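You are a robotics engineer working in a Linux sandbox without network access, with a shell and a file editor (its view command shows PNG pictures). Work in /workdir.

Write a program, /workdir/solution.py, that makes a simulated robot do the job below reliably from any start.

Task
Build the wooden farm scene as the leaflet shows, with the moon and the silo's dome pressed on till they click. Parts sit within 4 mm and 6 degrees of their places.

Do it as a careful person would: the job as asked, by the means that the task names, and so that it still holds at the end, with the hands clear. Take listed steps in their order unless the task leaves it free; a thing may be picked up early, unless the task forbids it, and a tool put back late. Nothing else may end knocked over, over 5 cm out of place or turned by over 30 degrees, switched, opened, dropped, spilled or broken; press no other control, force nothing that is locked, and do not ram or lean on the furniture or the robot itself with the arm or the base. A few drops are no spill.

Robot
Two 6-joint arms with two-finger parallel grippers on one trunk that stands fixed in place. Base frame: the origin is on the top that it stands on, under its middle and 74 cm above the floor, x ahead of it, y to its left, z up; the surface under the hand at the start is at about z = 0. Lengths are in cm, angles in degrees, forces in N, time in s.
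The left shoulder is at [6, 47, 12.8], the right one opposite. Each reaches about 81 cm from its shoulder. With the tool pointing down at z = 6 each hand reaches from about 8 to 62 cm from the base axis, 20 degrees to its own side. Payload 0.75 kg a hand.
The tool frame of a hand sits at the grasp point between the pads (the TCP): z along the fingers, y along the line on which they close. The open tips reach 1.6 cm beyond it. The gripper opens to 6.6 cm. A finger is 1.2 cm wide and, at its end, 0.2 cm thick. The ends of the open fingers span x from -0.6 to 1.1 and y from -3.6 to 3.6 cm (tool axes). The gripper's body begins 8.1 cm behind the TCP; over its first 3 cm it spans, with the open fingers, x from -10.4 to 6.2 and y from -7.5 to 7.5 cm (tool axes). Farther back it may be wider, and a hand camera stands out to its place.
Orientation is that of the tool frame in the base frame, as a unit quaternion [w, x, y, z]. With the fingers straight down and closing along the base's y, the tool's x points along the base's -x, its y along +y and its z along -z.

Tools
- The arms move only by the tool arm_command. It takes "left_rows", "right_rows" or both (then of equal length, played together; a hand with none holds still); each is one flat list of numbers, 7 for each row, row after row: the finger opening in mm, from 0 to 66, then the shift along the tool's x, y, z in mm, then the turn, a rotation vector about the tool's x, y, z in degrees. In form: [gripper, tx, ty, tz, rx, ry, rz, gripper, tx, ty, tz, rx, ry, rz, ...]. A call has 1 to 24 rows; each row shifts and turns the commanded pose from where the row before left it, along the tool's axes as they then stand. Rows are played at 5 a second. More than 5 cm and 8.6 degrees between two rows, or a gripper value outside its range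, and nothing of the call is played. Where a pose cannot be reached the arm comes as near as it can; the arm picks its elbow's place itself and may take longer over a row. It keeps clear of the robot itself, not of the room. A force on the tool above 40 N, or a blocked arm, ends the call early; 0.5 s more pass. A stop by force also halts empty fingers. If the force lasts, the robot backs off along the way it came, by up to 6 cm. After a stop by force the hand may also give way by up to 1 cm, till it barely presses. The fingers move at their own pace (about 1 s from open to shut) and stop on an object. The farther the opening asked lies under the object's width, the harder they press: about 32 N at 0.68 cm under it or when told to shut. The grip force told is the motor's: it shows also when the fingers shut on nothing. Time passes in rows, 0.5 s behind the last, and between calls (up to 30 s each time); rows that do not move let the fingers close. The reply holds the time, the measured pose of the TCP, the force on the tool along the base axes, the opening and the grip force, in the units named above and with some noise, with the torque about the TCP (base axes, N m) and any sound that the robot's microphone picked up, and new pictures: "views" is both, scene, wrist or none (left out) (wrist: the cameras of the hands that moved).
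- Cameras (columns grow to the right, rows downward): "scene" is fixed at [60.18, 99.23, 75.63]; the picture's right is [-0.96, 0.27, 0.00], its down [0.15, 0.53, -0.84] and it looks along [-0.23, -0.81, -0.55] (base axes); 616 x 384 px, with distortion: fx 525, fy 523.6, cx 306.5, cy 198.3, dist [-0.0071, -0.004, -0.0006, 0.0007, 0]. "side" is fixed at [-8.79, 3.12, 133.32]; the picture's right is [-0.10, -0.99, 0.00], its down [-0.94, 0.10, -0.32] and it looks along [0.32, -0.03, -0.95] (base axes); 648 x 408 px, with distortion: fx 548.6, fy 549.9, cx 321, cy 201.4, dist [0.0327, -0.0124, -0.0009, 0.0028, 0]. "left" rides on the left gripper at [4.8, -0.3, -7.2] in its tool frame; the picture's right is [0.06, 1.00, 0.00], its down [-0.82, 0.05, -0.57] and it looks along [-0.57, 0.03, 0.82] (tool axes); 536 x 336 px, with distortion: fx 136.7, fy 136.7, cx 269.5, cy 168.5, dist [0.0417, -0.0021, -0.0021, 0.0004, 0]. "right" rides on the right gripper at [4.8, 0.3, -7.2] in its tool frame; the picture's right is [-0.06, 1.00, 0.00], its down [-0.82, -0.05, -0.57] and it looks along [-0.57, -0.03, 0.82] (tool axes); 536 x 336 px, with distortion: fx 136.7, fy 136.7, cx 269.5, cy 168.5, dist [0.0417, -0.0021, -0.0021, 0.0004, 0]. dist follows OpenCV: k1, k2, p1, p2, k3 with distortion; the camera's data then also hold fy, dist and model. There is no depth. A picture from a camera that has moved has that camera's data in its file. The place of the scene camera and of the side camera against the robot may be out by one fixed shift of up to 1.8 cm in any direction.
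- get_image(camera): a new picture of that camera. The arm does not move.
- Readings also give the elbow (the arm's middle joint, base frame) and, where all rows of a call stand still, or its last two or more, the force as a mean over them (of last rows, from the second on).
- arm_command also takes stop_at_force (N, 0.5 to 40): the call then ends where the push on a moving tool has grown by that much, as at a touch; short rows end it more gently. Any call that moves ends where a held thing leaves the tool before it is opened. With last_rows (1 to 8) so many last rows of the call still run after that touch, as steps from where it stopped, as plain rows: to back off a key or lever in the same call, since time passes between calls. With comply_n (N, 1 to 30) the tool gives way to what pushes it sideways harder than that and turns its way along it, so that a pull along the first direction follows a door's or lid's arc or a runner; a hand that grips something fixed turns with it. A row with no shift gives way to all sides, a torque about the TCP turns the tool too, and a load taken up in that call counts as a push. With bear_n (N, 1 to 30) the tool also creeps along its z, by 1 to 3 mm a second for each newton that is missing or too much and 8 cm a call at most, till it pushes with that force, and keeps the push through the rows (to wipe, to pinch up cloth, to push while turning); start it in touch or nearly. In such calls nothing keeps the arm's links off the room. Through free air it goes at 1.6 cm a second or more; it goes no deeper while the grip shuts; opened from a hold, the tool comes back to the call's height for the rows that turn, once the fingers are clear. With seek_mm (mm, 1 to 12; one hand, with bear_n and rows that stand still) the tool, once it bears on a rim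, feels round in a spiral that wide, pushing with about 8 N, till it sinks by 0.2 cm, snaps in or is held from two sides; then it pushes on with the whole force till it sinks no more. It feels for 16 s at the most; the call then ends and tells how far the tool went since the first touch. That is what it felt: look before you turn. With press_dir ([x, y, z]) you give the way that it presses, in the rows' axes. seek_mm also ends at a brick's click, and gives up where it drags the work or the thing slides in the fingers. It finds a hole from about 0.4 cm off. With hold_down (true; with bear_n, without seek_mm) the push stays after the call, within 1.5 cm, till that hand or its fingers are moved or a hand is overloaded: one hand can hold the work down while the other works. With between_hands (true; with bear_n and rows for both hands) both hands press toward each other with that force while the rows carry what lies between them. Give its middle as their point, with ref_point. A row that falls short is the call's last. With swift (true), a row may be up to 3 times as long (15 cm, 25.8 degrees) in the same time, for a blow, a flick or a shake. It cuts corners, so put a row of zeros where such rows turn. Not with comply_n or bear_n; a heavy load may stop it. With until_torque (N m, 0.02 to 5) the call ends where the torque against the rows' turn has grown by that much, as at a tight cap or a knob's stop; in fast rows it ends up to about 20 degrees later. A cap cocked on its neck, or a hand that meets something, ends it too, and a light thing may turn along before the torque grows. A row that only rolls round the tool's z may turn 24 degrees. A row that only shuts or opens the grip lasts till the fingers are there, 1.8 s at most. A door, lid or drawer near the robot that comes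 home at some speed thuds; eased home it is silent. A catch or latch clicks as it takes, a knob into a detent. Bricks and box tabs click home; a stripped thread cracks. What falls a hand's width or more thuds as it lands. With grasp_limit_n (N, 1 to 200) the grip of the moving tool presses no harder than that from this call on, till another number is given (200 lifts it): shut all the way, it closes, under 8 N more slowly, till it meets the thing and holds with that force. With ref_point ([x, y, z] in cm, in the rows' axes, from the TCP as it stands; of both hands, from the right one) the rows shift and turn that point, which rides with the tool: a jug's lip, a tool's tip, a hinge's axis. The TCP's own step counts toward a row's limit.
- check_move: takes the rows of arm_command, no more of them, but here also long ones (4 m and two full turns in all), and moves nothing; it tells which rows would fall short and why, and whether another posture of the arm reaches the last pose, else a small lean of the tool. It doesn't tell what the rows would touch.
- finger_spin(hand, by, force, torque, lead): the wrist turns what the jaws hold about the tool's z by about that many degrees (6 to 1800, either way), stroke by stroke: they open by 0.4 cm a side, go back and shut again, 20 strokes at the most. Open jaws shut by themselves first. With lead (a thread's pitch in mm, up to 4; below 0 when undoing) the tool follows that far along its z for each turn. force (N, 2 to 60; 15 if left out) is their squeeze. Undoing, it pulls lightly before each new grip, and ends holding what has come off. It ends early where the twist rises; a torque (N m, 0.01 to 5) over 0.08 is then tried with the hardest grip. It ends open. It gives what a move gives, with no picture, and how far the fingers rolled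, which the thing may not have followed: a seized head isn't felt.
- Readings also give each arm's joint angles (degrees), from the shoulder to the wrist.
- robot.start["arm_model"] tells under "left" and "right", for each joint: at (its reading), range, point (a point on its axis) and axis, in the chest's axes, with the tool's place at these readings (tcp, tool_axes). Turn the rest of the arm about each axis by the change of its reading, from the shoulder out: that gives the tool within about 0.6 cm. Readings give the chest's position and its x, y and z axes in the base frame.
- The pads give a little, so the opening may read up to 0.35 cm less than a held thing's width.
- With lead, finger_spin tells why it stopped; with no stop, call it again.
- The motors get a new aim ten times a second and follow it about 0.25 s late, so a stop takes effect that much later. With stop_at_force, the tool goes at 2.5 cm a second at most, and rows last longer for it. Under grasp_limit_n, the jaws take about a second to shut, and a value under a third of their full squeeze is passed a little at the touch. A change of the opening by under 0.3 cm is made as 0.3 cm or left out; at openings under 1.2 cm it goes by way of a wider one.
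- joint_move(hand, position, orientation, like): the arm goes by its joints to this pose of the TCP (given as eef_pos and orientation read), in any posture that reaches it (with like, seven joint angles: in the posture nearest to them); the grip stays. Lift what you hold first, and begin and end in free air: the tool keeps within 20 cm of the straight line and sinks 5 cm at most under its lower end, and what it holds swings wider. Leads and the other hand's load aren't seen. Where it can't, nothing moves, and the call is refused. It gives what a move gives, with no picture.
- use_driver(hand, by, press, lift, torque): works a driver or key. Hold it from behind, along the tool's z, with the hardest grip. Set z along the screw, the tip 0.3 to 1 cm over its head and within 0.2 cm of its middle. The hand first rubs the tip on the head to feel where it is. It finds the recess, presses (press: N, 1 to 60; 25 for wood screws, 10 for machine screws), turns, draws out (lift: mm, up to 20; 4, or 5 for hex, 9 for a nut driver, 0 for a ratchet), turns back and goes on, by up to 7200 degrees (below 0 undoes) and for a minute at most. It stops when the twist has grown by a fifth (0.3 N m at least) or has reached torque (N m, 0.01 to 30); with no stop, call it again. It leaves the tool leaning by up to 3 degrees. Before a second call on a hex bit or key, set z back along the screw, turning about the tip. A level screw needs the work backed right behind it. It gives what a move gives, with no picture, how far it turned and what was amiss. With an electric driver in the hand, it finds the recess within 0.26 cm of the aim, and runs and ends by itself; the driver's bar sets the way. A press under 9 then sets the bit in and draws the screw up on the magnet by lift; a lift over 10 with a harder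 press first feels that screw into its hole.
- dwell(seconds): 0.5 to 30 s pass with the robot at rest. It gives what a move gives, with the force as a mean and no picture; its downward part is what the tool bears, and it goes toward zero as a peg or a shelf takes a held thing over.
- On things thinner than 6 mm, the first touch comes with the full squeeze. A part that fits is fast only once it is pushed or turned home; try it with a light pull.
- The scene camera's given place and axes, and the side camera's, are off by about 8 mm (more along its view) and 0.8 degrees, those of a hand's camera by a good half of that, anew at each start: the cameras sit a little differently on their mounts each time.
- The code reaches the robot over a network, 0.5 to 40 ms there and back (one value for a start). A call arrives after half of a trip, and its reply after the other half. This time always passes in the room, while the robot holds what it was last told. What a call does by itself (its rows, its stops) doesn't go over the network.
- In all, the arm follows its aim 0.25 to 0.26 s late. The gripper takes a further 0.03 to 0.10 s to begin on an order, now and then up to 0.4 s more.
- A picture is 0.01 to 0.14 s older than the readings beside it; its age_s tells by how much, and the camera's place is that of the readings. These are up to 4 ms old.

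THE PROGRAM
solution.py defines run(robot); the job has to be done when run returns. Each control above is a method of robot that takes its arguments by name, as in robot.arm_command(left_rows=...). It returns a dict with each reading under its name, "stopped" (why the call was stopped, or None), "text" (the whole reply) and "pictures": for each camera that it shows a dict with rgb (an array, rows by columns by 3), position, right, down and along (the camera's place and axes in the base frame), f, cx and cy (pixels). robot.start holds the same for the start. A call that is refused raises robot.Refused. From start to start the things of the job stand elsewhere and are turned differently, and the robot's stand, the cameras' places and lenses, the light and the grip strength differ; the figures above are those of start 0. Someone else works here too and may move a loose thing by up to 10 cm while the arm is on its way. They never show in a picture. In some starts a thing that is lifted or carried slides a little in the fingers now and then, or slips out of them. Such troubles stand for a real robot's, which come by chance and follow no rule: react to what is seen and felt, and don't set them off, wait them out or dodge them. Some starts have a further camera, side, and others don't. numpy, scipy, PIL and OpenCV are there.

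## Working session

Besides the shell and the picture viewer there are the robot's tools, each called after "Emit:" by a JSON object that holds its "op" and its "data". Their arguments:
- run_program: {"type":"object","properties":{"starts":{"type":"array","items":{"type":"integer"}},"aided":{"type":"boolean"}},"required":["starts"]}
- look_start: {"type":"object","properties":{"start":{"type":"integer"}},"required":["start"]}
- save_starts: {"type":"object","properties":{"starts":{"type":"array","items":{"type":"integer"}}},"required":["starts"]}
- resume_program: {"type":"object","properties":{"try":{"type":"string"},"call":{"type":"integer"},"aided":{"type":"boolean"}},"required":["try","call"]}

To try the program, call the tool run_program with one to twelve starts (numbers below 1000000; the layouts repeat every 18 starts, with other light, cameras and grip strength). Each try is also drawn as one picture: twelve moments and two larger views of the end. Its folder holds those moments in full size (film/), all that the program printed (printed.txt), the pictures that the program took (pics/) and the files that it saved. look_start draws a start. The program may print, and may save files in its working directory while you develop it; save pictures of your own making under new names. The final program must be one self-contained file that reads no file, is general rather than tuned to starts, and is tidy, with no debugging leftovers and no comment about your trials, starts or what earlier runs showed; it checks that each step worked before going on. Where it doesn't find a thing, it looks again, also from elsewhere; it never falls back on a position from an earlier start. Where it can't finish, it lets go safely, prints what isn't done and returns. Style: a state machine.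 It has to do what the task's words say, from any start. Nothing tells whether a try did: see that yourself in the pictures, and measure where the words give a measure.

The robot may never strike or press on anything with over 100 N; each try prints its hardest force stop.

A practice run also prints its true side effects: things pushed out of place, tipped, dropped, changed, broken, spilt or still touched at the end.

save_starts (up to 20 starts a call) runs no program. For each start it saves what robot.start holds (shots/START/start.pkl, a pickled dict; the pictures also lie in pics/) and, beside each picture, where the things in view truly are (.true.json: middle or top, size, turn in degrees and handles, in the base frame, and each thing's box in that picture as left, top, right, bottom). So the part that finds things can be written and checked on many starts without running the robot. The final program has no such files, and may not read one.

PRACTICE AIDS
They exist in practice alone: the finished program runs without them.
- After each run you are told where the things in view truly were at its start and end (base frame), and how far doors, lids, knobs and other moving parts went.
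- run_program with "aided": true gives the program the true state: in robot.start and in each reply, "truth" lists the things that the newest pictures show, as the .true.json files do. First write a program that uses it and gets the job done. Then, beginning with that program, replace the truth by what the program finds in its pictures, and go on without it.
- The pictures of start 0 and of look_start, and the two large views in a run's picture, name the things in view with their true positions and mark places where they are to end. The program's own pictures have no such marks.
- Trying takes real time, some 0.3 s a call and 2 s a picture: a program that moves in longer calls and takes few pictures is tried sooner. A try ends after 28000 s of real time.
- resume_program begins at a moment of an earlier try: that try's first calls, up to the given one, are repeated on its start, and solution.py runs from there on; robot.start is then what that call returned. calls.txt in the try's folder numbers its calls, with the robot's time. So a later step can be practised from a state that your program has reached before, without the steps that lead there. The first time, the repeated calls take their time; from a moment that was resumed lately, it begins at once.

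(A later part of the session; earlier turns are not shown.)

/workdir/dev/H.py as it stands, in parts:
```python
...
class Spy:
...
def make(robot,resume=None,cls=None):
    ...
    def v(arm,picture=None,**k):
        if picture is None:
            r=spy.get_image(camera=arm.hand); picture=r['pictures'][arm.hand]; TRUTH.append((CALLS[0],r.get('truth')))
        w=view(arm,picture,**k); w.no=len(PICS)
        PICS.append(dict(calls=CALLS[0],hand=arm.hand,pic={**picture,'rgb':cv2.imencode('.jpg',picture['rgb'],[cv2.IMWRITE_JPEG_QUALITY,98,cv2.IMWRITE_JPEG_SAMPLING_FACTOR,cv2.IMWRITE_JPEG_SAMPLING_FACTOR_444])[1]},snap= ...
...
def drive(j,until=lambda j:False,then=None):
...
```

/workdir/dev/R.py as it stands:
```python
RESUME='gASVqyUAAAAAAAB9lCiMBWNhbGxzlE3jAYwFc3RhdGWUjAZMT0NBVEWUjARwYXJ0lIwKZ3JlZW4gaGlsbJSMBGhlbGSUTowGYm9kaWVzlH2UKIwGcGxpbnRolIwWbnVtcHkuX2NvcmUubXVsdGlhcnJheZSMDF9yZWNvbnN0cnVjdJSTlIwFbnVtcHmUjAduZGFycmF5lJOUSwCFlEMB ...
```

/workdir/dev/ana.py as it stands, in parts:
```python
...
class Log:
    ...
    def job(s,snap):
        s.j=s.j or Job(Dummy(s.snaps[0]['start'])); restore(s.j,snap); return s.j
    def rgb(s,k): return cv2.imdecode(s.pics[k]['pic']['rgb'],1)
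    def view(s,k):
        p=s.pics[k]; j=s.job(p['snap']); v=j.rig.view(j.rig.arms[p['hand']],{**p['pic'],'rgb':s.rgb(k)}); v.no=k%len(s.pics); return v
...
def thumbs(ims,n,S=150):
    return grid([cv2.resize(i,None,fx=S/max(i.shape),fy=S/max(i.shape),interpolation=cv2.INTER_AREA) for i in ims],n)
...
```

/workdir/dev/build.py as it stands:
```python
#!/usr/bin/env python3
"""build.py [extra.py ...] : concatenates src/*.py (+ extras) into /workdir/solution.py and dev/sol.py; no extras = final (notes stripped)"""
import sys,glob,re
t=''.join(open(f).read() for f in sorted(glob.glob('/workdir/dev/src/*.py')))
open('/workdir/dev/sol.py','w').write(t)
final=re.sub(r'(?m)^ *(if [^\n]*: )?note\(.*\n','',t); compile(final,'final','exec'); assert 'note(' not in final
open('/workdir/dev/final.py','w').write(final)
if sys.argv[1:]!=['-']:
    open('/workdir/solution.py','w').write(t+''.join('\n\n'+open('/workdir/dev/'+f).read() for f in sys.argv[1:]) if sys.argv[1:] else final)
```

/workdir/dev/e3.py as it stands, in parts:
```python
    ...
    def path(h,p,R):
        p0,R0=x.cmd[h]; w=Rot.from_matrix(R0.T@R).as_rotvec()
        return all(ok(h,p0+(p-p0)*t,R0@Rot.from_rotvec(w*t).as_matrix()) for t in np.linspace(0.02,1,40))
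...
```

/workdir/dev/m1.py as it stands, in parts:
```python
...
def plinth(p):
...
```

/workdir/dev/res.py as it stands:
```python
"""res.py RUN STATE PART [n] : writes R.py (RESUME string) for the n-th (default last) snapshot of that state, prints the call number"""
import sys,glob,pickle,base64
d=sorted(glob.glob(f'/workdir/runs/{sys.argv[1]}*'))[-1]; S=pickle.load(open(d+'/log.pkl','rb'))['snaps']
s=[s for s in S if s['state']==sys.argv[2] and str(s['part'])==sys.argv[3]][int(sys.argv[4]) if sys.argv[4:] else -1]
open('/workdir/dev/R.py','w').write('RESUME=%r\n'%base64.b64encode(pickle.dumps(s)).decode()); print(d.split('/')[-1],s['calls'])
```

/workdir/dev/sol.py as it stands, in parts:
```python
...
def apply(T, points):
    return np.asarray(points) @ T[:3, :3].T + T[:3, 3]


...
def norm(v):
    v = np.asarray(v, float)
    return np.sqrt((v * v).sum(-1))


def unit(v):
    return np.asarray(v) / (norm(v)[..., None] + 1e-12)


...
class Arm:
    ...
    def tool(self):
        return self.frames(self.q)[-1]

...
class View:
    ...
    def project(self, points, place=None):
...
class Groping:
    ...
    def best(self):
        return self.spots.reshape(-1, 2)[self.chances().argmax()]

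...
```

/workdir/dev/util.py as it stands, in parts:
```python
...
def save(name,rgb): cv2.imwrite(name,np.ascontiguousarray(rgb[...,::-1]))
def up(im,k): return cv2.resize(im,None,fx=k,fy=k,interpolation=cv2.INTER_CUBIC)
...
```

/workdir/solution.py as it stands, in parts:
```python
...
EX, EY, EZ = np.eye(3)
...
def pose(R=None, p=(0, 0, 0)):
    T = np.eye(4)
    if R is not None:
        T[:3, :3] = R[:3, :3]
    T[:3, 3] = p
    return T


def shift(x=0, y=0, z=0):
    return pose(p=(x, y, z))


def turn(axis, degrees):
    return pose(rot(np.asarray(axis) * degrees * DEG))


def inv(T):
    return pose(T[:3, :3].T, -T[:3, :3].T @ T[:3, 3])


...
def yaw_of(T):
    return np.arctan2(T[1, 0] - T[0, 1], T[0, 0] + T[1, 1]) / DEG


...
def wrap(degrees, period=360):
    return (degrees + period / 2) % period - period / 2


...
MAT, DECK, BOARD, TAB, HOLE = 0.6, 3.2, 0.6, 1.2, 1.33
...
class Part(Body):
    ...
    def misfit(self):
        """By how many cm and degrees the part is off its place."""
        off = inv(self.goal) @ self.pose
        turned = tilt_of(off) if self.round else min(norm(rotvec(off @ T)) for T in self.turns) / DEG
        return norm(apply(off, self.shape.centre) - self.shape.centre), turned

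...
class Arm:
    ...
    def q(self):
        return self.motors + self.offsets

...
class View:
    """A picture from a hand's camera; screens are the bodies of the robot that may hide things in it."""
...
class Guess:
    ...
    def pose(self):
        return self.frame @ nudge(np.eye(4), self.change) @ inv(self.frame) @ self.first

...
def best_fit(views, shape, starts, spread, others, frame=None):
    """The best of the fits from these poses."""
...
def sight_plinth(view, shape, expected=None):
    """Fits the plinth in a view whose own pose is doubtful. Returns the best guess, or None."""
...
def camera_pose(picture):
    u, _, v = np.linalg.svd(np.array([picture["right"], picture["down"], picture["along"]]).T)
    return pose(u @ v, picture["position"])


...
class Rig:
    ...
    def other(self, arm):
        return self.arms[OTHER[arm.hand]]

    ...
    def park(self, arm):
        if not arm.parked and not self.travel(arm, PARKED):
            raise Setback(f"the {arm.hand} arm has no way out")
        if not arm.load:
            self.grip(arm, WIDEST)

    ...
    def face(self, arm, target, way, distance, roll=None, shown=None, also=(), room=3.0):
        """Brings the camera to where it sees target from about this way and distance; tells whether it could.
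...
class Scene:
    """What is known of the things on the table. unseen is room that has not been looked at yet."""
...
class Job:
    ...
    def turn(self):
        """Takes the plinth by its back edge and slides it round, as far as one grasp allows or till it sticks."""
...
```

Emit:
{"op": "run_program", "data": {"starts": [176,177,178,179,180,181,185,186,188,190,192,193]}}

```text
start 176: the program ran to its end; ended at 1960 s after 1465 calls; force stops 0; side effects: none; picture: runs/073_start176/film.png
truly, at the start (base frame, cm): farm plinth middle [38.2, 2.9, 2.5], turned -5.0 degrees; night sky panel middle [51.6, 30.0, 8.4], turned -90.0 degrees; wide hill middle [44.5, 30.0, 5.3], turned -90.0 degrees; dark green hill middle [38.0, 36.5, 3.7], turned -90.0 degrees; ploughed hill middle [38.0, 23.5, 3.4], turned -90.0 degrees; picket fence middle [31.5, 36.0, 2.6], turned -90.0 degrees; picket fence middle [31.5, 25.0, 2.6], turned -90.0 degrees; wooden cow middle [25.0, 30.4, 3.0], turned -90.0 degrees; tall fir middle [46.7, -16.3, 5.0], turned 118.0 degrees; short fir middle [51.4, -19.4, 4.0], turned -153.0 degrees; short fir middle [50.4, -31.8, 4.0], turned -134.0 degrees; autumn tree middle [52.2, -36.7, 3.3], turned -136.0 degrees; wooden barn middle [41.1, -14.7, 2.8], turned -60.0 degrees; barn roof middle [32.9, -15.6, 2.1], turned -27.0 degrees; wooden house middle [37.5, -33.5, 3.0], turned 162.0 degrees; house roof middle [26.4, -25.9, 2.1], turned -110.0 degrees
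truly, at the end (base frame, cm): farm plinth middle [34.4, 1.7, 2.5], turned -83.0 degrees; night sky panel middle [41.8, 2.5, 9.7], turned -83.0 degrees; wide hill middle [39.7, 2.3, 6.6], turned -84.0 degrees; dark green hill middle [36.9, 7.6, 5.0], turned -83.0 degrees; ploughed hill middle [38.2, -3.4, 4.7], turned -83.0 degrees; picket fence middle [26.0, 8.3, 3.9], turned -83.0 degrees; picket fence middle [27.7, -6.6, 3.9], turned -84.0 degrees; wooden cow middle [27.2, 1.2, 4.3], turned -83.0 degrees; tall fir middle [36.1, -8.2, 6.3], turned 124.0 degrees; short fir middle [31.0, -8.7, 5.3], turned -104.0 degrees; short fir middle [28.7, 11.1, 5.3], turned -47.0 degrees; autumn tree middle [31.0, 0.1, 4.5], turned -68.0 degrees; wooden barn middle [32.9, 7.8, 5.4], turned -84.0 degrees; barn roof middle [32.9, 7.8, 8.3], turned -83.0 degrees; wooden house middle [33.6, -3.6, 5.6], turned -84.0 degrees; house roof middle [33.6, -3.5, 8.7], turned 97.0 degrees

start 177: the program ran to its end; ended at 1905 s after 1405 calls; force stops 0; side effects: none; picture: runs/073_start177/film.png
truly, at the start (base frame, cm): farm plinth middle [38.2, 1.9, 2.5], turned 100.0 degrees; night sky panel middle [51.6, 30.0, 8.4], turned -90.0 degrees; wide hill middle [44.5, 30.0, 5.3], turned -90.0 degrees; dark green hill middle [38.0, 36.5, 3.7], turned -90.0 degrees; ploughed hill middle [38.0, 23.5, 3.4], turned -90.0 degrees; picket fence middle [31.5, 36.0, 2.6], turned -90.0 degrees; picket fence middle [31.5, 25.0, 2.6], turned -90.0 degrees; wooden cow middle [25.0, 30.4, 3.0], turned -90.0 degrees; tall fir middle [53.8, -4.1, 5.0], turned 135.0 degrees; short fir middle [37.5, -23.1, 4.0], turned -179.0 degrees; short fir middle [54.3, -21.4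, 4.0], turned 60.0 degrees; autumn tree middle [54.5, -36.2, 3.3], turned -114.0 degrees; wooden barn middle [41.5, -17.0, 2.8], turned -90.0 degrees; barn roof middle [32.5, -35.3, 2.1], turned 68.0 degrees; wooden house middle [44.5, -27.2, 3.0], turned 42.0 degrees; house roof middle [13.2, -19.4, 1.5], turned -90.0 degrees
truly, at the end (base frame, cm): farm plinth middle [33.8, 2.3, 2.5], turned -94.0 degrees; night sky panel middle [41.2, 1.8, 9.7], turned -94.0 degrees; wide hill middle [39.1, 2.0, 6.6], turned -94.0 degrees; dark green hill middle [37.4, 7.6, 5.0], turned -94.0 degrees; ploughed hill middle [36.7, -3.4, 4.7], turned -94.0 degrees; picket fence middle [26.8, 10.4, 3.9], turned 86.0 degrees; picket fence middle [25.7, -4.6, 3.9], turned 86.0 degrees; wooden cow middle [26.7, 3.1, 4.3], turned -94.0 degrees; tall fir middle [33.7, -7.7, 6.3], turned 87.0 degrees; short fir middle [30.0, 12.6, 5.3], turned -131.0 degrees; short fir middle [28.5, -7.3, 5.3], turned 66.0 degrees; autumn tree middle [30.2, 1.4, 4.5], turned -52.0 degrees; wooden barn middle [33.5, 8.6, 5.4], turned -94.0 degrees; barn roof middle [33.5, 8.6, 8.3], turned 86.0 degrees; wooden house middle [32.1, -2.7, 5.6], turned -94.0 degrees; house roof middle [32.0, -2.7, 8.7], turned -93.0 degrees

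start 178: the program ran to its end; ended at 1903 s after 1445 calls; force stops 0; side effects: none; picture: runs/073_start178/film.png
truly, at the start (base frame, cm): farm plinth middle [35.0, 3.0, 2.5], turned -90.0 degrees; night sky panel middle [51.6, 30.0, 8.4], turned -90.0 degrees; wide hill middle [44.5, 30.0, 5.3], turned -90.0 degrees; dark green hill middle [38.0, 36.5, 3.7], turned -90.0 degrees; ploughed hill middle [38.0, 23.5, 3.4], turned -90.0 degrees; picket fence middle [31.5, 36.0, 2.6], turned -90.0 degrees; picket fence middle [31.5, 25.0, 2.6], turned -90.0 degrees; wooden cow middle [25.0, 30.4, 3.0], turned -90.0 degrees; tall fir middle [45.5, -17.8, 5.0], turned 72.0 degrees; short fir middle [35.3, -31.2, 4.0], turned 34.0 degrees; short fir middle [55.8, -28.3, 3.4], turned -98.0 degrees; autumn tree middle [47.7, -31.8, 3.3], turned -90.0 degrees; wooden barn middle [49.0, 8.7, 2.8], turned 136.0 degrees; barn roof middle [32.6, -22.7, 2.1], turned -112.0 degrees; wooden house middle [46.3, -24.2, 3.0], turned 151.0 degrees; house roof middle [28.2, -31.4, 2.1], turned -137.0 degrees
truly, at the end (base frame, cm): farm plinth middle [35.1, 3.2, 2.5], turned -90.0 degrees; night sky panel middle [42.6, 3.2, 9.7], turned -90.0 degrees; wide hill middle [40.4, 3.2, 6.6], turned -89.0 degrees; dark green hill middle [38.3, 8.7, 5.0], turned -90.0 degrees; ploughed hill middle [38.4, -2.3, 4.7], turned -90.0 degrees; picket fence middle [27.5, 10.6, 3.9], turned -89.0 degrees; picket fence middle [27.6, -4.4, 3.9], turned -90.0 degrees; wooden cow middle [27.9, 3.5, 4.3], turned -89.0 degrees; tall fir middle [35.8, -6.8, 6.3], turned 130.0 degrees; short fir middle [30.5, 13.2, 5.3], turned 119.0 degrees; short fir middle [30.6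, -6.9, 5.3], turned -51.0 degrees; autumn tree middle [31.6, 2.0, 4.5], turned 136.0 degrees; wooden barn middle [34.3, 9.4, 5.4], turned -90.0 degrees; barn roof middle [34.3, 9.4, 8.3], turned -91.0 degrees; wooden house middle [33.7, -2.1, 5.6], turned -90.0 degrees; house roof middle [33.7, -2.1, 8.7], turned -90.0 degrees

start 179: the program ran to its end; ended at 2081 s after 1607 calls; force stops 0; side effects: none; picture: runs/073_start179/film.png
truly, at the start (base frame, cm): farm plinth middle [37.0, 1.8, 2.5], turned 14.0 degrees; night sky panel middle [51.6, 30.0, 8.4], turned -90.0 degrees; wide hill middle [44.5, 30.0, 5.3], turned -90.0 degrees; dark green hill middle [38.0, 36.5, 3.7], turned -90.0 degrees; ploughed hill middle [38.0, 23.5, 3.4], turned -90.0 degrees; picket fence middle [31.5, 36.0, 2.6], turned -90.0 degrees; picket fence middle [31.5, 25.0, 2.6], turned -90.0 degrees; wooden cow middle [25.0, 30.4, 3.0], turned -90.0 degrees; tall fir middle [45.8, -16.5, 5.0], turned 175.0 degrees; short fir middle [35.2, -26.3, 4.0], turned 37.0 degrees; short fir middle [50.5, -21.4, 4.0], turned 8.0 degrees; autumn tree middle [42.7, -31.4, 3.3], turned 4.0 degrees; wooden barn middle [41.5, -17.0, 2.8], turned -90.0 degrees; barn roof middle [33.0, -15.0, 2.1], turned 176.0 degrees; wooden house middle [54.0, -33.1, 3.0], turned -18.0 degrees; house roof middle [32.5, -32.0, 2.1], turned 83.0 degrees
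truly, at the end (base frame, cm): farm plinth middle [34.0, 2.1, 2.5], turned -85.0 degrees; night sky panel middle [41.4, 2.7, 9.7], turned -85.0 degrees; wide hill middle [39.3, 2.6, 6.6], turned -85.0 degrees; dark green hill middle [36.7, 7.8, 5.0], turned -85.0 degrees; ploughed hill middle [37.7, -3.1, 4.7], turned -85.0 degrees; picket fence middle [25.8, 8.9, 3.9], turned 95.0 degrees; picket fence middle [27.1, -6.1, 3.9], turned -85.0 degrees; wooden cow middle [26.8, 1.8, 4.3], turned -85.0 degrees; tall fir middle [35.4, -7.8, 6.3], turned 173.0 degrees; short fir middle [28.6, 11.6, 5.3], turned -37.0 degrees; short fir middle [30.3, -8.3, 5.3], turned 62.0 degrees; autumn tree middle [30.5, 0.6, 4.5], turned 50.0 degrees; wooden barn middle [32.7, 8.2, 5.4], turned -85.0 degrees; barn roof middle [32.7, 8.2, 8.3], turned 95.0 degrees; wooden house middle [33.1, -3.2, 5.6], turned -85.0 degrees; house roof middle [33.1, -3.2, 8.7], turned -84.0 degrees

start 180: the program ran to its end; ended at 2197 s after 1587 calls; force stops 0; side effects: none; picture: runs/073_start180/film.png
truly, at the start (base frame, cm): farm plinth middle [30.0, -2.0, 2.5], turned -90.0 degrees; night sky panel middle [46.6, 25.0, 8.4], turned -90.0 degrees; wide hill middle [39.5, 25.0, 5.3], turned -90.0 degrees; dark green hill middle [33.0, 31.5, 3.7], turned -90.0 degrees; ploughed hill middle [33.0, 18.5, 3.4], turned -90.0 degrees; picket fence middle [26.5, 31.0, 2.6], turned -90.0 degrees; picket fence middle [26.5, 20.0, 2.6], turned -90.0 degrees; wooden cow middle [20.0, 25.4, 3.0], turned -90.0 degrees; tall fir middle [46.6, -12.7, 5.0], turned 48.0 degrees; short fir middle [42.6, -41.9, 4.0], turned 111.0 degrees; short fir middle [33.8, -35.8,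 4.0], turned 10.0 degrees; autumn tree middle [52.7, -31.8, 1.1], turned 115.0 degrees; wooden barn middle [44.3, -1.8, 2.8], turned -126.0 degrees; barn roof middle [28.0, -22.0, 2.1], turned -90.0 degrees; wooden house middle [41.1, -24.8, 3.0], turned -169.0 degrees; house roof middle [22.0, -30.6, 2.1], turned -144.0 degrees
truly, at the end (base frame, cm): farm plinth middle [29.8, -2.0, 2.5], turned -90.0 degrees; night sky panel middle [37.2, -2.0, 9.7], turned -90.0 degrees; wide hill middle [35.1, -2.0, 6.6], turned -90.0 degrees; dark green hill middle [33.0, 3.5, 5.0], turned -90.0 degrees; ploughed hill middle [33.0, -7.5, 4.7], turned -90.0 degrees; picket fence middle [22.2, 5.4, 3.9], turned -90.0 degrees; picket fence middle [22.2, -9.5, 3.9], turned -91.0 degrees; wooden cow middle [22.6, -1.7, 4.3], turned -90.0 degrees; tall fir middle [30.4, -12.0, 6.3], turned -11.0 degrees; short fir middle [25.2, 8.0, 5.3], turned -80.0 degrees; short fir middle [25.2, -12.0, 5.3], turned 57.0 degrees; autumn tree middle [26.2, -3.2, 4.5], turned 109.0 degrees; wooden barn middle [29.0, 4.2, 5.4], turned -91.0 degrees; barn roof middle [29.0, 4.2, 8.3], turned -92.0 degrees; wooden house middle [28.4, -7.2, 5.6], turned -90.0 degrees; house roof middle [28.5, -7.2, 8.7], turned -90.0 degrees

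start 181: the program ran to its end; ended at 1879 s after 1363 calls; force stops 0; side effects: none; picture: runs/073_start181/film.png
truly, at the start (base frame, cm): farm plinth middle [35.0, 3.0, 2.5], turned -90.0 degrees; night sky panel middle [51.6, 30.0, 8.4], turned -90.0 degrees; wide hill middle [44.5, 30.0, 5.3], turned -90.0 degrees; dark green hill middle [38.0, 36.5, 3.7], turned -90.0 degrees; ploughed hill middle [38.0, 23.5, 3.4], turned -90.0 degrees; picket fence middle [31.5, 36.0, 2.6], turned -90.0 degrees; picket fence middle [31.5, 25.0, 2.6], turned -90.0 degrees; wooden cow middle [25.0, 30.4, 3.0], turned -90.0 degrees; tall fir middle [51.4, -7.1, 5.0], turned 159.0 degrees; short fir middle [54.8, -36.4, 4.0], turned -83.0 degrees; short fir middle [42.4, -23.1, 4.0], turned -75.0 degrees; autumn tree middle [44.2, -36.6, 3.3], turned -132.0 degrees; wooden barn middle [37.4, -17.2, 2.8], turned -78.0 degrees; barn roof middle [28.9, -36.5, 2.1], turned 80.0 degrees; wooden house middle [55.9, -30.9, 2.9], turned 100.0 degrees; house roof middle [31.1, -28.4, 2.1], turned 6.0 degrees
truly, at the end (base frame, cm): farm plinth middle [34.9, 3.0, 2.5], turned -90.0 degrees; night sky panel middle [42.4, 3.0, 9.7], turned -90.0 degrees; wide hill middle [40.2, 3.0, 6.6], turned -90.0 degrees; dark green hill middle [38.1, 8.5, 5.0], turned -90.0 degrees; ploughed hill middle [38.1, -2.5, 4.7], turned -90.0 degrees; picket fence middle [27.3, 10.5, 3.9], turned -89.0 degrees; picket fence middle [27.3, -4.5, 3.9], turned 90.0 degrees; wooden cow middle [27.7, 3.3, 4.3], turned -90.0 degrees; tall fir middle [35.5, -7.0, 6.3], turned 106.0 degrees; short fir middle [30.3, -7.0, 5.3], turned -37.0 degrees; short fir middle [30.3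, 13.0, 5.3], turned -29.0 degrees; autumn tree middle [31.3, 1.8, 4.5], turned -70.0 degrees; wooden barn middle [34.1, 9.2, 5.4], turned -90.0 degrees; barn roof middle [34.1, 9.2, 8.3], turned -90.0 degrees; wooden house middle [33.5, -2.2, 5.6], turned -90.0 degrees; house roof middle [33.5, -2.2, 8.7], turned 89.0 degrees

start 185: the program ran to its end; ended at 1966 s after 1495 calls; force stops 0; side effects: none; picture: runs/073_start185/film.png
truly, at the start (base frame, cm): farm plinth middle [34.7, 1.5, 2.5], turned -89.0 degrees; night sky panel middle [51.0, 28.8, 8.4], turned -89.0 degrees; wide hill middle [43.8, 28.7, 5.3], turned -89.0 degrees; dark green hill middle [37.2, 35.1, 3.7], turned -89.0 degrees; ploughed hill middle [37.4, 22.1, 3.4], turned -89.0 degrees; picket fence middle [30.7, 34.5, 2.6], turned -89.0 degrees; picket fence middle [30.9, 23.5, 2.6], turned -89.0 degrees; wooden cow middle [24.3, 28.7, 3.0], turned -89.0 degrees; tall fir middle [42.7, -17.1, 5.0], turned -56.0 degrees; short fir middle [41.4, -36.0, 4.0], turned 4.0 degrees; short fir middle [56.9, -39.2, 1.2], turned 144.0 degrees; autumn tree middle [48.1, -34.1, 3.3], turned -17.0 degrees; wooden barn middle [51.2, -12.3, 2.8], turned 100.0 degrees; barn roof middle [26.7, -23.2, 2.1], turned -170.0 degrees; wooden house middle [38.7, -24.9, 3.0], turned -18.0 degrees; house roof middle [32.3, -37.4, 2.1], turned -163.0 degrees
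truly, at the end (base frame, cm): farm plinth middle [34.7, 1.5, 2.5], turned -89.0 degrees; night sky panel middle [42.1, 1.6, 9.7], turned -89.0 degrees; wide hill middle [40.0, 1.6, 6.6], turned -89.0 degrees; dark green hill middle [37.8, 7.1, 5.0], turned -89.0 degrees; ploughed hill middle [38.0, -3.9, 4.7], turned -89.0 degrees; picket fence middle [27.0, 8.9, 3.9], turned -89.0 degrees; picket fence middle [27.2, -6.1, 3.9], turned -90.0 degrees; wooden cow middle [27.5, 1.8, 4.3], turned -89.0 degrees; tall fir middle [35.4, -8.5, 6.3], turned -1.0 degrees; short fir middle [29.9, 11.5, 5.3], turned 115.0 degrees; short fir middle [30.2, -8.5, 5.3], turned 61.0 degrees; autumn tree middle [31.1, 0.3, 4.5], turned -98.0 degrees; wooden barn middle [33.8, 7.8, 5.4], turned -90.0 degrees; barn roof middle [33.8, 7.8, 8.3], turned 90.0 degrees; wooden house middle [33.4, -3.7, 5.6], turned -89.0 degrees; house roof middle [33.4, -3.6, 8.7], turned -89.0 degrees

start 186: the program ran to its end; ended at 2033 s after 1513 calls; force stops 0; side effects: none; picture: runs/073_start186/film.png
truly, at the start (base frame, cm): farm plinth middle [35.0, 3.0, 2.5], turned -90.0 degrees; night sky panel middle [51.6, 30.0, 8.4], turned -90.0 degrees; wide hill middle [44.5, 30.0, 5.3], turned -90.0 degrees; dark green hill middle [38.0, 36.5, 3.7], turned -90.0 degrees; ploughed hill middle [38.0, 23.5, 3.4], turned -90.0 degrees; picket fence middle [31.5, 36.0, 2.6], turned -90.0 degrees; picket fence middle [31.5, 25.0, 2.6], turned -90.0 degrees; wooden cow middle [25.0, 30.4, 3.0], turned -90.0 degrees; tall fir middle [50.3, 1.6, 5.0], turned 171.0 degrees; short fir middle [41.0, -23.4, 4.0], turned 7.0 degrees; short fir middle [44.8, -25.8, 4.0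], turned -174.0 degrees; autumn tree middle [52.9, -19.6, 3.3], turned 112.0 degrees; wooden barn middle [50.0, 8.5, 2.8], turned -140.0 degrees; barn roof middle [23.7, -16.1, 2.1], turned -112.0 degrees; wooden house middle [38.1, -34.8, 3.0], turned -79.0 degrees; house roof middle [32.4, -21.6, 2.1], turned 71.0 degrees
truly, at the end (base frame, cm): farm plinth middle [34.9, 3.0, 2.5], turned -90.0 degrees; night sky panel middle [42.3, 3.0, 9.7], turned -90.0 degrees; wide hill middle [40.2, 3.0, 6.6], turned -90.0 degrees; dark green hill middle [38.1, 8.5, 5.0], turned -90.0 degrees; ploughed hill middle [38.1, -2.5, 4.7], turned -90.0 degrees; picket fence middle [27.3, 10.4, 3.9], turned -90.0 degrees; picket fence middle [27.3, -4.6, 3.9], turned -90.0 degrees; wooden cow middle [27.7, 3.3, 4.3], turned -90.0 degrees; tall fir middle [35.5, -7.0, 6.3], turned -60.0 degrees; short fir middle [30.3, 13.0, 5.3], turned 76.0 degrees; short fir middle [30.3, -7.0, 5.3], turned -132.0 degrees; autumn tree middle [31.3, 1.8, 4.5], turned 101.0 degrees; wooden barn middle [34.1, 9.1, 5.4], turned -90.0 degrees; barn roof middle [34.1, 9.2, 8.3], turned -90.0 degrees; wooden house middle [33.5, -2.2, 5.6], turned -90.0 degrees; house roof middle [33.5, -2.2, 8.7], turned 90.0 degrees

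start 188: the program ran to its end; ended at 2047 s after 1519 calls; force stops 0; side effects: none; picture: runs/073_start188/film.png
truly, at the start (base frame, cm): farm plinth middle [35.2, 3.5, 2.5], turned -90.0 degrees; night sky panel middle [52.0, 30.5, 8.4], turned -90.0 degrees; wide hill middle [44.8, 30.5, 5.3], turned -90.0 degrees; dark green hill middle [38.4, 37.0, 3.7], turned -90.0 degrees; ploughed hill middle [38.3, 24.0, 3.4], turned -90.0 degrees; picket fence middle [31.9, 36.5, 2.6], turned -90.0 degrees; picket fence middle [31.8, 25.5, 2.6], turned -90.0 degrees; wooden cow middle [25.3, 30.9, 3.0], turned -90.0 degrees; tall fir middle [49.6, -6.6, 5.0], turned 150.0 degrees; short fir middle [44.9, -19.1, 4.0], turned 76.0 degrees; short fir middle [47.8, -37.9, 3.4], turned 116.0 degrees; autumn tree middle [37.9, -37.7, 2.7], turned 13.0 degrees; wooden barn middle [52.3, 11.0, 2.8], turned -18.0 degrees; barn roof middle [19.3, -17.7, 1.8], turned 144.0 degrees; wooden house middle [56.3, -31.9, 2.8], turned 21.0 degrees; house roof middle [30.6, -35.1, 2.1], turned -76.0 degrees
truly, at the end (base frame, cm): farm plinth middle [35.1, 3.5, 2.5], turned -90.0 degrees; night sky panel middle [42.6, 3.5, 9.7], turned -90.0 degrees; wide hill middle [40.5, 3.5, 6.6], turned -90.0 degrees; dark green hill middle [38.4, 9.0, 5.0], turned -90.0 degrees; ploughed hill middle [38.3, -2.0, 4.7], turned -90.0 degrees; picket fence middle [27.6, 11.0, 3.9], turned -90.0 degrees; picket fence middle [27.5, -4.0, 3.9], turned -90.0 degrees; wooden cow middle [28.0, 3.8, 4.3], turned -91.0 degrees; tall fir middle [35.7, -6.5, 6.3], turned 109.0 degrees; short fir middle [30.6, 13.5, 5.3], turned -1.0 degrees; short fir middle [30.5,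 -6.5, 5.3], turned -163.0 degrees; autumn tree middle [31.5, 2.3, 4.5], turned 52.0 degrees; wooden barn middle [34.4, 9.7, 5.4], turned -91.0 degrees; barn roof middle [34.4, 9.7, 8.3], turned 89.0 degrees; wooden house middle [33.7, -1.7, 5.6], turned -90.0 degrees; house roof middle [33.8, -1.7, 8.7], turned 89.0 degrees

start 190: the program ran to its end; ended at 2101 s after 1573 calls; force stops 0; side effects: none; picture: runs/073_start190/film.png
truly, at the start (base frame, cm): farm plinth middle [35.0, 3.0, 2.5], turned -90.0 degrees; night sky panel middle [51.6, 30.0, 8.4], turned -90.0 degrees; wide hill middle [44.5, 30.0, 5.3], turned -90.0 degrees; dark green hill middle [38.0, 36.5, 3.7], turned -90.0 degrees; ploughed hill middle [38.0, 23.5, 3.4], turned -90.0 degrees; picket fence middle [31.5, 36.0, 2.6], turned -90.0 degrees; picket fence middle [31.5, 25.0, 2.6], turned -90.0 degrees; wooden cow middle [25.0, 30.4, 3.0], turned -90.0 degrees; tall fir middle [50.0, -5.0, 5.0], turned 71.0 degrees; short fir middle [40.5, -33.4, 4.0], turned 156.0 degrees; short fir middle [62.7, -31.4, 1.2], turned 67.0 degrees; autumn tree middle [48.8, -34.1, 3.3], turned 120.0 degrees; wooden barn middle [52.5, 13.0, 2.8], turned 161.0 degrees; barn roof middle [33.0, -17.0, 2.1], turned -90.0 degrees; wooden house middle [34.0, -34.7, 3.0], turned 53.0 degrees; house roof middle [19.2, -22.8, 1.7], turned 90.0 degrees
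truly, at the end (base frame, cm): farm plinth middle [35.0, 3.0, 2.5], turned -90.0 degrees; night sky panel middle [42.4, 3.0, 9.7], turned -90.0 degrees; wide hill middle [40.3, 3.1, 6.6], turned -90.0 degrees; dark green hill middle [38.2, 8.6, 5.0], turned -90.0 degrees; ploughed hill middle [38.2, -2.5, 4.7], turned -90.0 degrees; picket fence middle [27.3, 10.6, 3.9], turned 90.0 degrees; picket fence middle [27.4, -4.5, 3.9], turned -90.0 degrees; wooden cow middle [27.7, 3.4, 4.3], turned -90.0 degrees; tall fir middle [35.6, -7.0, 6.3], turned 18.0 degrees; short fir middle [30.4, 13.1, 5.3], turned -148.0 degrees; short fir middle [30.4, -6.9, 5.3], turned 162.0 degrees; autumn tree middle [31.4, 1.8, 4.5], turned 109.0 degrees; wooden barn middle [34.2, 9.3, 5.4], turned -90.0 degrees; barn roof middle [34.2, 9.3, 8.3], turned -90.0 degrees; wooden house middle [33.6, -2.1, 5.6], turned -91.0 degrees; house roof middle [33.6, -2.1, 8.7], turned 89.0 degrees

start 192: the program ran to its end; ended at 1957 s after 1474 calls; force stops 0; side effects: none; picture: runs/073_start192/film.png
truly, at the start (base frame, cm): farm plinth middle [35.0, -2.0, 2.5], turned -90.0 degrees; night sky panel middle [51.6, 25.0, 8.4], turned -90.0 degrees; wide hill middle [44.5, 25.0, 5.3], turned -90.0 degrees; dark green hill middle [38.0, 31.5, 3.7], turned -90.0 degrees; ploughed hill middle [38.0, 18.5, 3.4], turned -90.0 degrees; picket fence middle [31.5, 31.0, 2.6], turned -90.0 degrees; picket fence middle [31.5, 20.0, 2.6], turned -90.0 degrees; wooden cow middle [25.0, 25.4, 3.0], turned -90.0 degrees; tall fir middle [48.6, 0.7, 5.0], turned 174.0 degrees; short fir middle [55.9, -32.6, 3.4], turned -163.0 degrees; short fir middle [45.8, -29.5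, 4.0], turned 87.0 degrees; autumn tree middle [41.8, -24.1, 3.3], turned -9.0 degrees; wooden barn middle [33.8, -22.4, 2.8], turned 162.0 degrees; barn roof middle [32.6, -30.2, 2.1], turned -3.0 degrees; wooden house middle [49.6, -40.8, 3.0], turned 114.0 degrees; house roof middle [18.3, -26.4, 1.8], turned 140.0 degrees
truly, at the end (base frame, cm): farm plinth middle [34.9, -2.0, 2.5], turned -90.0 degrees; night sky panel middle [42.4, -2.0, 9.7], turned -90.0 degrees; wide hill middle [40.3, -2.0, 6.6], turned -90.0 degrees; dark green hill middle [38.2, 3.5, 5.0], turned -90.0 degrees; ploughed hill middle [38.2, -7.5, 4.7], turned -90.0 degrees; picket fence middle [27.4, 5.5, 3.9], turned -90.0 degrees; picket fence middle [27.4, -9.5, 3.9], turned -90.0 degrees; wooden cow middle [27.8, -1.6, 4.3], turned -90.0 degrees; tall fir middle [35.6, -12.0, 6.3], turned 125.0 degrees; short fir middle [30.3, 8.0, 5.3], turned 174.0 degrees; short fir middle [30.3, -12.0, 5.3], turned 121.0 degrees; autumn tree middle [31.3, -3.2, 4.5], turned -37.0 degrees; wooden barn middle [34.2, 4.2, 5.4], turned -90.0 degrees; barn roof middle [34.2, 4.2, 8.3], turned 90.0 degrees; wooden house middle [33.6, -7.2, 5.6], turned -90.0 degrees; house roof middle [33.6, -7.1, 8.7], turned 90.0 degrees

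start 193: the program ran to its end; ended at 1921 s after 1484 calls; force stops 0; side effects: none; picture: runs/073_start193/film.png
truly, at the start (base frame, cm): farm plinth middle [35.0, 3.0, 2.5], turned -90.0 degrees; night sky panel middle [51.6, 30.0, 8.4], turned -90.0 degrees; wide hill middle [44.5, 30.0, 5.3], turned -90.0 degrees; dark green hill middle [38.0, 36.5, 3.7], turned -90.0 degrees; ploughed hill middle [38.0, 23.5, 3.4], turned -90.0 degrees; picket fence middle [31.5, 36.0, 2.6], turned -90.0 degrees; picket fence middle [31.5, 25.0, 2.6], turned -90.0 degrees; wooden cow middle [25.0, 30.4, 3.0], turned -90.0 degrees; tall fir middle [48.3, -15.6, 5.0], turned 35.0 degrees; short fir middle [36.0, -33.0, 4.0], turned -86.0 degrees; short fir middle [48.0, -29.5, 4.0], turned -5.0 degrees; autumn tree middle [40.9, -36.5, 3.3], turned 167.0 degrees; wooden barn middle [49.4, 9.4, 2.8], turned 143.0 degrees; barn roof middle [29.6, -35.1, 2.1], turned 174.0 degrees; wooden house middle [55.6, -32.6, 2.9], turned 133.0 degrees; house roof middle [32.4, -21.9, 2.1], turned -150.0 degrees
truly, at the end (base frame, cm): farm plinth middle [35.0, 3.0, 2.5], turned -90.0 degrees; night sky panel middle [42.4, 2.9, 9.7], turned -90.0 degrees; wide hill middle [40.3, 3.0, 6.6], turned -90.0 degrees; dark green hill middle [38.2, 8.4, 5.0], turned -90.0 degrees; ploughed hill middle [38.2, -2.5, 4.7], turned -90.0 degrees; picket fence middle [27.4, 10.4, 3.9], turned -90.0 degrees; picket fence middle [27.4, -4.6, 3.9], turned -89.0 degrees; wooden cow middle [27.8, 3.3, 4.3], turned -90.0 degrees; tall fir middle [35.6, -7.0, 6.3], turned 61.0 degrees; short fir middle [30.4, -7.1, 5.3], turned -43.0 degrees; short fir middle [30.4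, 13.0, 5.3], turned 89.0 degrees; autumn tree middle [31.4, 1.8, 4.5], turned -130.0 degrees; wooden barn middle [34.2, 9.2, 5.4], turned -91.0 degrees; barn roof middle [34.2, 9.2, 8.3], turned -91.0 degrees; wooden house middle [33.6, -2.2, 5.6], turned -90.0 degrees; house roof middle [33.6, -2.2, 8.7], turned -91.0 degrees
```

```bash
cd /workdir/dev; cmp ../solution.py final_073.py && cmp ../solution.py ../runs/073_start193/solution.py && echo same; cat ../runs/073*/printed.txt | wc -c
cat > t073.py <<'E'
from ana import *
import os
from PIL import Image,ImageDraw
S=Scene(); S.plinth.pose=P0=shift(35,0,DECK)@turn(EZ,-90)
for p in S.parts.values(): p.pose=p.goal
W=Image.new('RGB',(4*224,3*210))
for i,d in enumerate(sorted(glob.glob('/workdir/runs/073*'))):
    fs=sorted(glob.glob(d+'/pics/*.png'),key=lambda f:int(os.path.basename(f).split('_')[0]))[-4:]
    im=Image.open(fs[-2]).convert('RGB').crop((188,40,348,190)).resize((224,210),Image.LANCZOS)
    ImageDraw.Draw(im).text((3,3),d[-3:],fill='yellow'); W.paste(im,(i%4*224,i//4*210))
    views=[]; allp=[(p.shape,p.pose) for p in S.parts.values()]
    for f in fs:
        c=json.load(open(f[:-4]+'.json')); v=View({**c,'rgb':cv2.imread(f)[...,::-1]},camera_pose(c),[],np.zeros(3))
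        g=sight_plinth(v,S.plinth.shape,None)
        if g and abs(wrap(yaw_of(g.pose)+90))<25:
            g=best_fit([v],S.plinth.shape,[g.pose],(1,1,1,3,3,3),[(s,g.pose@inv(P0)@T) for s,T in allp])
            if g.quality>.5: v.pose=P0@inv(g.pose)@v.pose; v.slack=(.03,.1); views.append(v)
    o=[]
    for n in('silo','dome','moon') if len(views)>1 else ():
        p=S.parts[n]; g=best_fit(views,p.shape,[p.goal],(.5,.5,.5,6,6,6),[(q.shape,q.pose) for q in S.parts.values() if q is not p]+[(S.plinth.shape,P0)])
        keep_=p.pose; p.pose=g.pose; o.append('%s %.1fmm %.1fdeg q%.2f'%(n,10*p.misfit[0],p.misfit[1],g.quality)); p.pose=keep_
    print(d[-3:],len(views),*o)
W.save('o.png')
E
python3 t073.py
```

```text
same
0
176 0
177 0
178 0
179 0
180 0
181 0
185 0
186 0
188 0
190 0
192 0
193 0
```

View /workdir/dev/o.png

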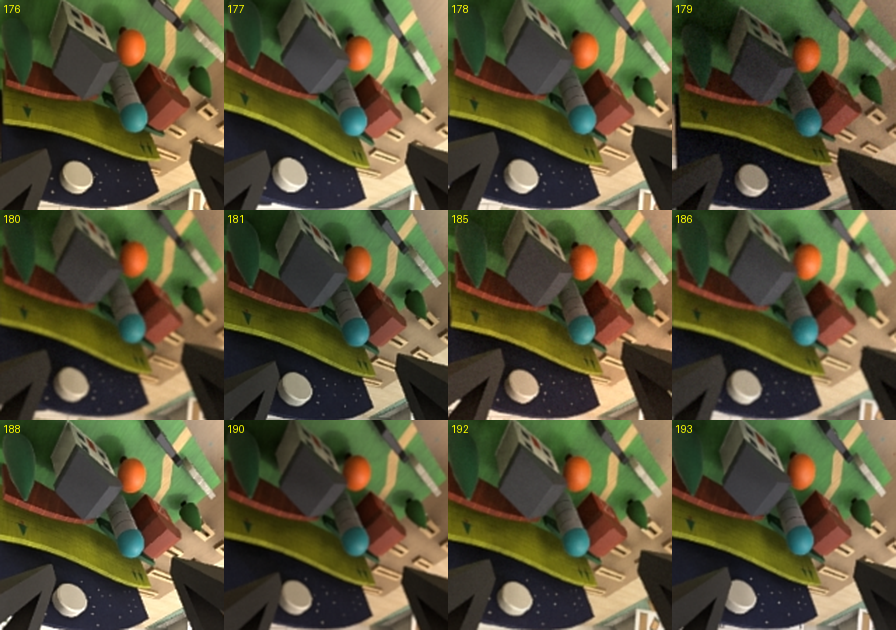

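```bash
cd /workdir/dev; cat > t073.py <<'E'
from ana import *
import os
S=Scene(); S.plinth.pose=P0=shift(35,0,DECK)@turn(EZ,-90)
for p in S.parts.values(): p.pose=p.goal
allp=[(p.shape,p.pose) for p in S.parts.values()]
seeds=[[] for _ in range(4)]
for d in sorted(glob.glob('/workdir/runs/066*')+glob.glob('/workdir/runs/050*')):
    L=Log(d.split('/')[-1])
    for k in range(4): v=L.view(k-4); seeds[k].append(inv(v.pose)@L.j.plinth.pose)
for d in sorted(glob.glob('/workdir/runs/073*')):
    fs=sorted(glob.glob(d+'/pics/*.png'),key=lambda f:int(os.path.basename(f).split('_')[0]))[-4:]; views=[]
    for k,f in enumerate(fs):
        c=json.load(open(f[:-4]+'.json')); v=View({**c,'rgb':cv2.imread(f)[...,::-1]},np.eye(4),[],np.zeros(3)); best=(0,None)
        for T in seeds[k]:
            v.pose=P0@inv(T); g=best_fit([v],S.plinth.shape,[P0],(1,1,1,3,3,3),allp)
            if g.quality>best[0]: best=(g.quality,P0@inv(g.pose)@v.pose)
        if best[0]>.55: v.pose=best[1]; v.slack=(.03,.1); views.append(v)
    o=[]
    for n in('silo','dome','moon') if len(views)>1 else ():
        p=S.parts[n]; g=best_fit(views,p.shape,[p.goal],(.5,.5,.5,6,6,6),[(q.shape,q.pose) for q in S.parts.values() if q is not p]+[(S.plinth.shape,P0)])
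        keep_=p.pose; p.pose=g.pose; o.append('%s %.1fmm %.1fdeg q%.2f'%(n,10*p.misfit[0],p.misfit[1],g.quality)); p.pose=keep_
    print(d[-3:],len(views),*o,flush=True)
E
timeout 560 python3 t073.py
```

```text
176 4 silo 0.6mm 0.5deg q0.71 dome 0.9mm 0.7deg q0.80 moon 1.8mm 5.1deg q0.84
177 4 silo 0.4mm 0.2deg q0.73 dome 1.2mm 0.6deg q0.89 moon 1.6mm 4.9deg q0.89
178 4 silo 0.6mm 1.1deg q0.66 dome 1.0mm 1.3deg q0.82 moon 1.2mm 5.4deg q0.87
179 4 silo 0.9mm 0.4deg q0.71 dome 1.3mm 0.8deg q0.89 moon 1.5mm 5.2deg q0.89
180 4 silo 11.9mm 0.8deg q0.77 dome 1.3mm 1.9deg q0.84 moon 1.2mm 5.2deg q0.75
181 4 silo 0.5mm 0.2deg q0.78 dome 1.2mm 3.3deg q0.89 moon 1.9mm 4.9deg q0.84
185 4 silo 0.5mm 0.9deg q0.72 dome 1.4mm 1.2deg q0.86 moon 1.9mm 5.0deg q0.86
186 4 silo 1.3mm 0.6deg q0.69 dome 1.4mm 0.8deg q0.85 moon 1.5mm 5.0deg q0.89
188 4 silo 0.6mm 0.5deg q0.77 dome 1.1mm 1.8deg q0.88 moon 2.1mm 4.7deg q0.92
190 4 silo 0.7mm 0.4deg q0.71 dome 1.2mm 0.9deg q0.88 moon 1.8mm 4.8deg q0.83
192 4 silo 0.5mm 0.5deg q0.76 dome 1.4mm 3.8deg q0.87 moon 1.6mm 4.6deg q0.75
193 4 silo 1.0mm 0.6deg q0.72 dome 1.1mm 1.6deg q0.87 moon 1.3mm 5.9deg q0.76
```

```bash
cd /workdir/dev
sed -e "s#runs/073\*#runs/073*18[01]#" -e "s#keep_=p.pose; p.pose=g.pose;#print(n,gap(inv(p.goal)@g.pose,np.eye(4))/DEGS,g.expected); g2=best_fit(views,p.shape,[p.goal],(.3,.3,.15,3,3,3),[(q.shape,q.pose) for q in S.parts.values() if q is not p]+[(S.plinth.shape,P0)]); print('   narrow',gap(inv(p.goal)@g2.pose,np.eye(4))/DEGS,round(g2.quality,2),g2.expected); keep_=p.pose; p.pose=g.pose;#" t073.py > t_.py; python3 t_.py | grep -A1 "^silo\|^moon" | cut -c1-110
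for d in ../runs/066* ../runs/069*; do grep -A6 "^== CHECK moon" $d/notes.txt | grep "^CHECK" | tr -s ' '; done
cat > t_.py <<'E'
from ana import *
ims=[]
for r in('066_start140','066_start149','069'):
    L=Log(r); c=[]
    for k,p in enumerate(L.pics):
        s=p['snap']
        if not s['parts']['moon']['clicked'] or s['state'] in('CLAMP','SQUEEZE'): continue
        j=L.job(s); a=j.rig.arms[p['hand']]; m=j.parts['moon']; C=a.tool@a.mount; e=apply(inv(m.goal),C[:3,3]); z=unit(apply(inv(C),m.centre))
        if abs(e[2]-.3)<.12*norm(e) and z[2]>.6 and z[1]<0.05 and abs(e[0])>.6*norm(e): c.append((norm(e),k,e))
    for n,k,e in sorted(c)[:2]:
        v=L.view(k); m=L.j.parts['moon']; U=v.project(apply(m.goal,m.shape.corners)); lo=np.maximum(U.min(0)-14,0).astype(int); hi=(U.max(0)+14).astype(int)
        print(r,k,e); ims.append(up(np.ascontiguousarray(L.rgb(k)[lo[1]:hi[1],lo[0]:hi[0]]),6))
cv2.imwrite('o.png',thumbs(ims,3,260)[...,::-1])
E
python3 t_.py
```

```text
silo [-0.07  0.08 -1.19  0.75  0.05  2.38] 82.5
   narrow [-0.05  0.02  0.01  0.1   0.    0.22] 0.75 99.0
--
moon [-0.01 -0.06  0.    5.16  0.5  -2.08] 151.75
   narrow [-0.01 -0.06  0.01  4.76  0.47 -0.32] 0.76 151.75
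--
silo [-0.02  0.03  0.04 -0.05  0.18  1.45] 96.0
   narrow [-0.02  0.03  0.02 -0.07  0.11  0.24] 0.77 97.0
--
moon [ 0.02 -0.13 -0.06  4.24  2.48 -2.42] 158.25
   narrow [ 0.02 -0.13 -0.05  4.1   2.11 -0.83] 0.83 159.25
CHECK 0.78 [-0.02 -0.01 -0.04] 0.05 2.40
CHECK 0.79 [-0.01 -0.01 0.02] 0.03 2.83
CHECK 0.71 [ 0.04 -0.04 0.05] 0.07 2.58
CHECK 0.72 [-0.01 0.03 -0.05] 0.05 1.58
CHECK 0.81 [-0.01 -0.04 0.04] 0.04 3.45
CHECK 0.78 [-0.03 -0.07 0.05] 0.07 2.99
CHECK 0.76 [ 0.01 -0.03 0.03] 0.02 2.31
066_start140 57 [-22.74  -2.44   2.09]
066_start140 61 [-27.19  -3.02   2.12]
066_start149 55 [-22.92  -2.44   2.44]
066_start149 59 [-27.47  -2.39   2.2 ]
069 56 [-21.58  -1.78   2.36]
069 58 [-21.63  -4.59   2.29]
```

View /workdir/dev/o.png

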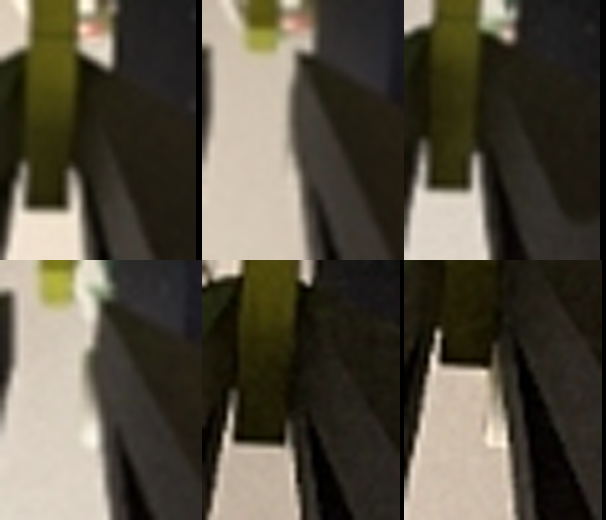

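```bash
cd /workdir/dev; python3 res.py 069_start158 LOCATE "wide hill" 0; cat > r13.py <<'E'
def run(robot):
    j=make(robot,RESUME); rig=j.rig; m=j.parts['moon']; a=rig.arms['right']; rig.park(rig.other(a))
    def go(j):
        for dz in (0.15,0.5,3):
            rig.face(a,m.centre,unit(-j.plinth.pose[:3,0]-dz*EZ),14); rig.view(a)
        return True
    drive(j,go)
E
python3 build.py H.py R.py r13.py
```

```text
069_start158 318
```

Emit:
{"op": "resume_program", "data": {"try": "069_start158", "call": 318}}

```text
start 158: the program ran to its end; ended at 503 s after 16 calls; force stops 0; side effects: none; picture: runs/074_start158/film.png
truly, at the start (base frame, cm): farm plinth middle [38.2, 2.9, 2.5], turned -5.0 degrees; night sky panel middle [51.6, 30.0, 8.4], turned -90.0 degrees; wide hill middle [44.5, 30.0, 5.3], turned -90.0 degrees; dark green hill middle [38.0, 36.5, 3.7], turned -90.0 degrees; ploughed hill middle [38.0, 23.5, 3.4], turned -90.0 degrees; picket fence middle [31.5, 36.0, 2.6], turned -90.0 degrees; picket fence middle [31.5, 25.0, 2.6], turned -90.0 degrees; wooden cow middle [25.0, 30.4, 3.0], turned -90.0 degrees; tall fir middle [46.7, -16.3, 5.0], turned 118.0 degrees; short fir middle [51.4, -19.4, 4.0], turned -153.0 degrees; short fir middle [50.4, -31.8, 4.0], turned -134.0 degrees; autumn tree middle [52.2, -36.7, 3.3], turned -136.0 degrees; wooden barn middle [41.1, -14.7, 2.8], turned -60.0 degrees; barn roof middle [32.9, -15.6, 2.1], turned -27.0 degrees; wooden house middle [37.5, -33.5, 3.0], turned 162.0 degrees; house roof middle [26.4, -25.9, 2.1], turned -110.0 degrees
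truly, at the end (base frame, cm): farm plinth middle [34.1, 1.7, 2.5], turned -84.0 degrees; night sky panel middle [41.5, 2.5, 9.7], turned -84.0 degrees; wide hill middle [44.5, 30.0, 5.3], turned -90.0 degrees; dark green hill middle [38.0, 36.5, 3.7], turned -90.0 degrees; ploughed hill middle [38.0, 23.5, 3.4], turned -90.0 degrees; picket fence middle [31.5, 36.0, 2.6], turned -90.0 degrees; picket fence middle [31.5, 25.0, 2.6], turned -90.0 degrees; wooden cow middle [25.0, 30.3, 3.0], turned -90.0 degrees; tall fir middle [46.7, -16.3, 5.0], turned 118.0 degrees; short fir middle [51.4, -19.4, 4.0], turned -153.0 degrees; short fir middle [50.4, -31.8, 4.0], turned -135.0 degrees; autumn tree middle [52.2, -36.7, 3.3], turned -136.0 degrees; wooden barn middle [14.8, -9.6, 2.2], turned 30.0 degrees; barn roof middle [32.9, -15.6, 2.1], turned -27.0 degrees; wooden house middle [37.5, -33.5, 3.0], turned 162.0 degrees; house roof middle [26.4, -25.9, 2.1], turned -110.0 degrees
```

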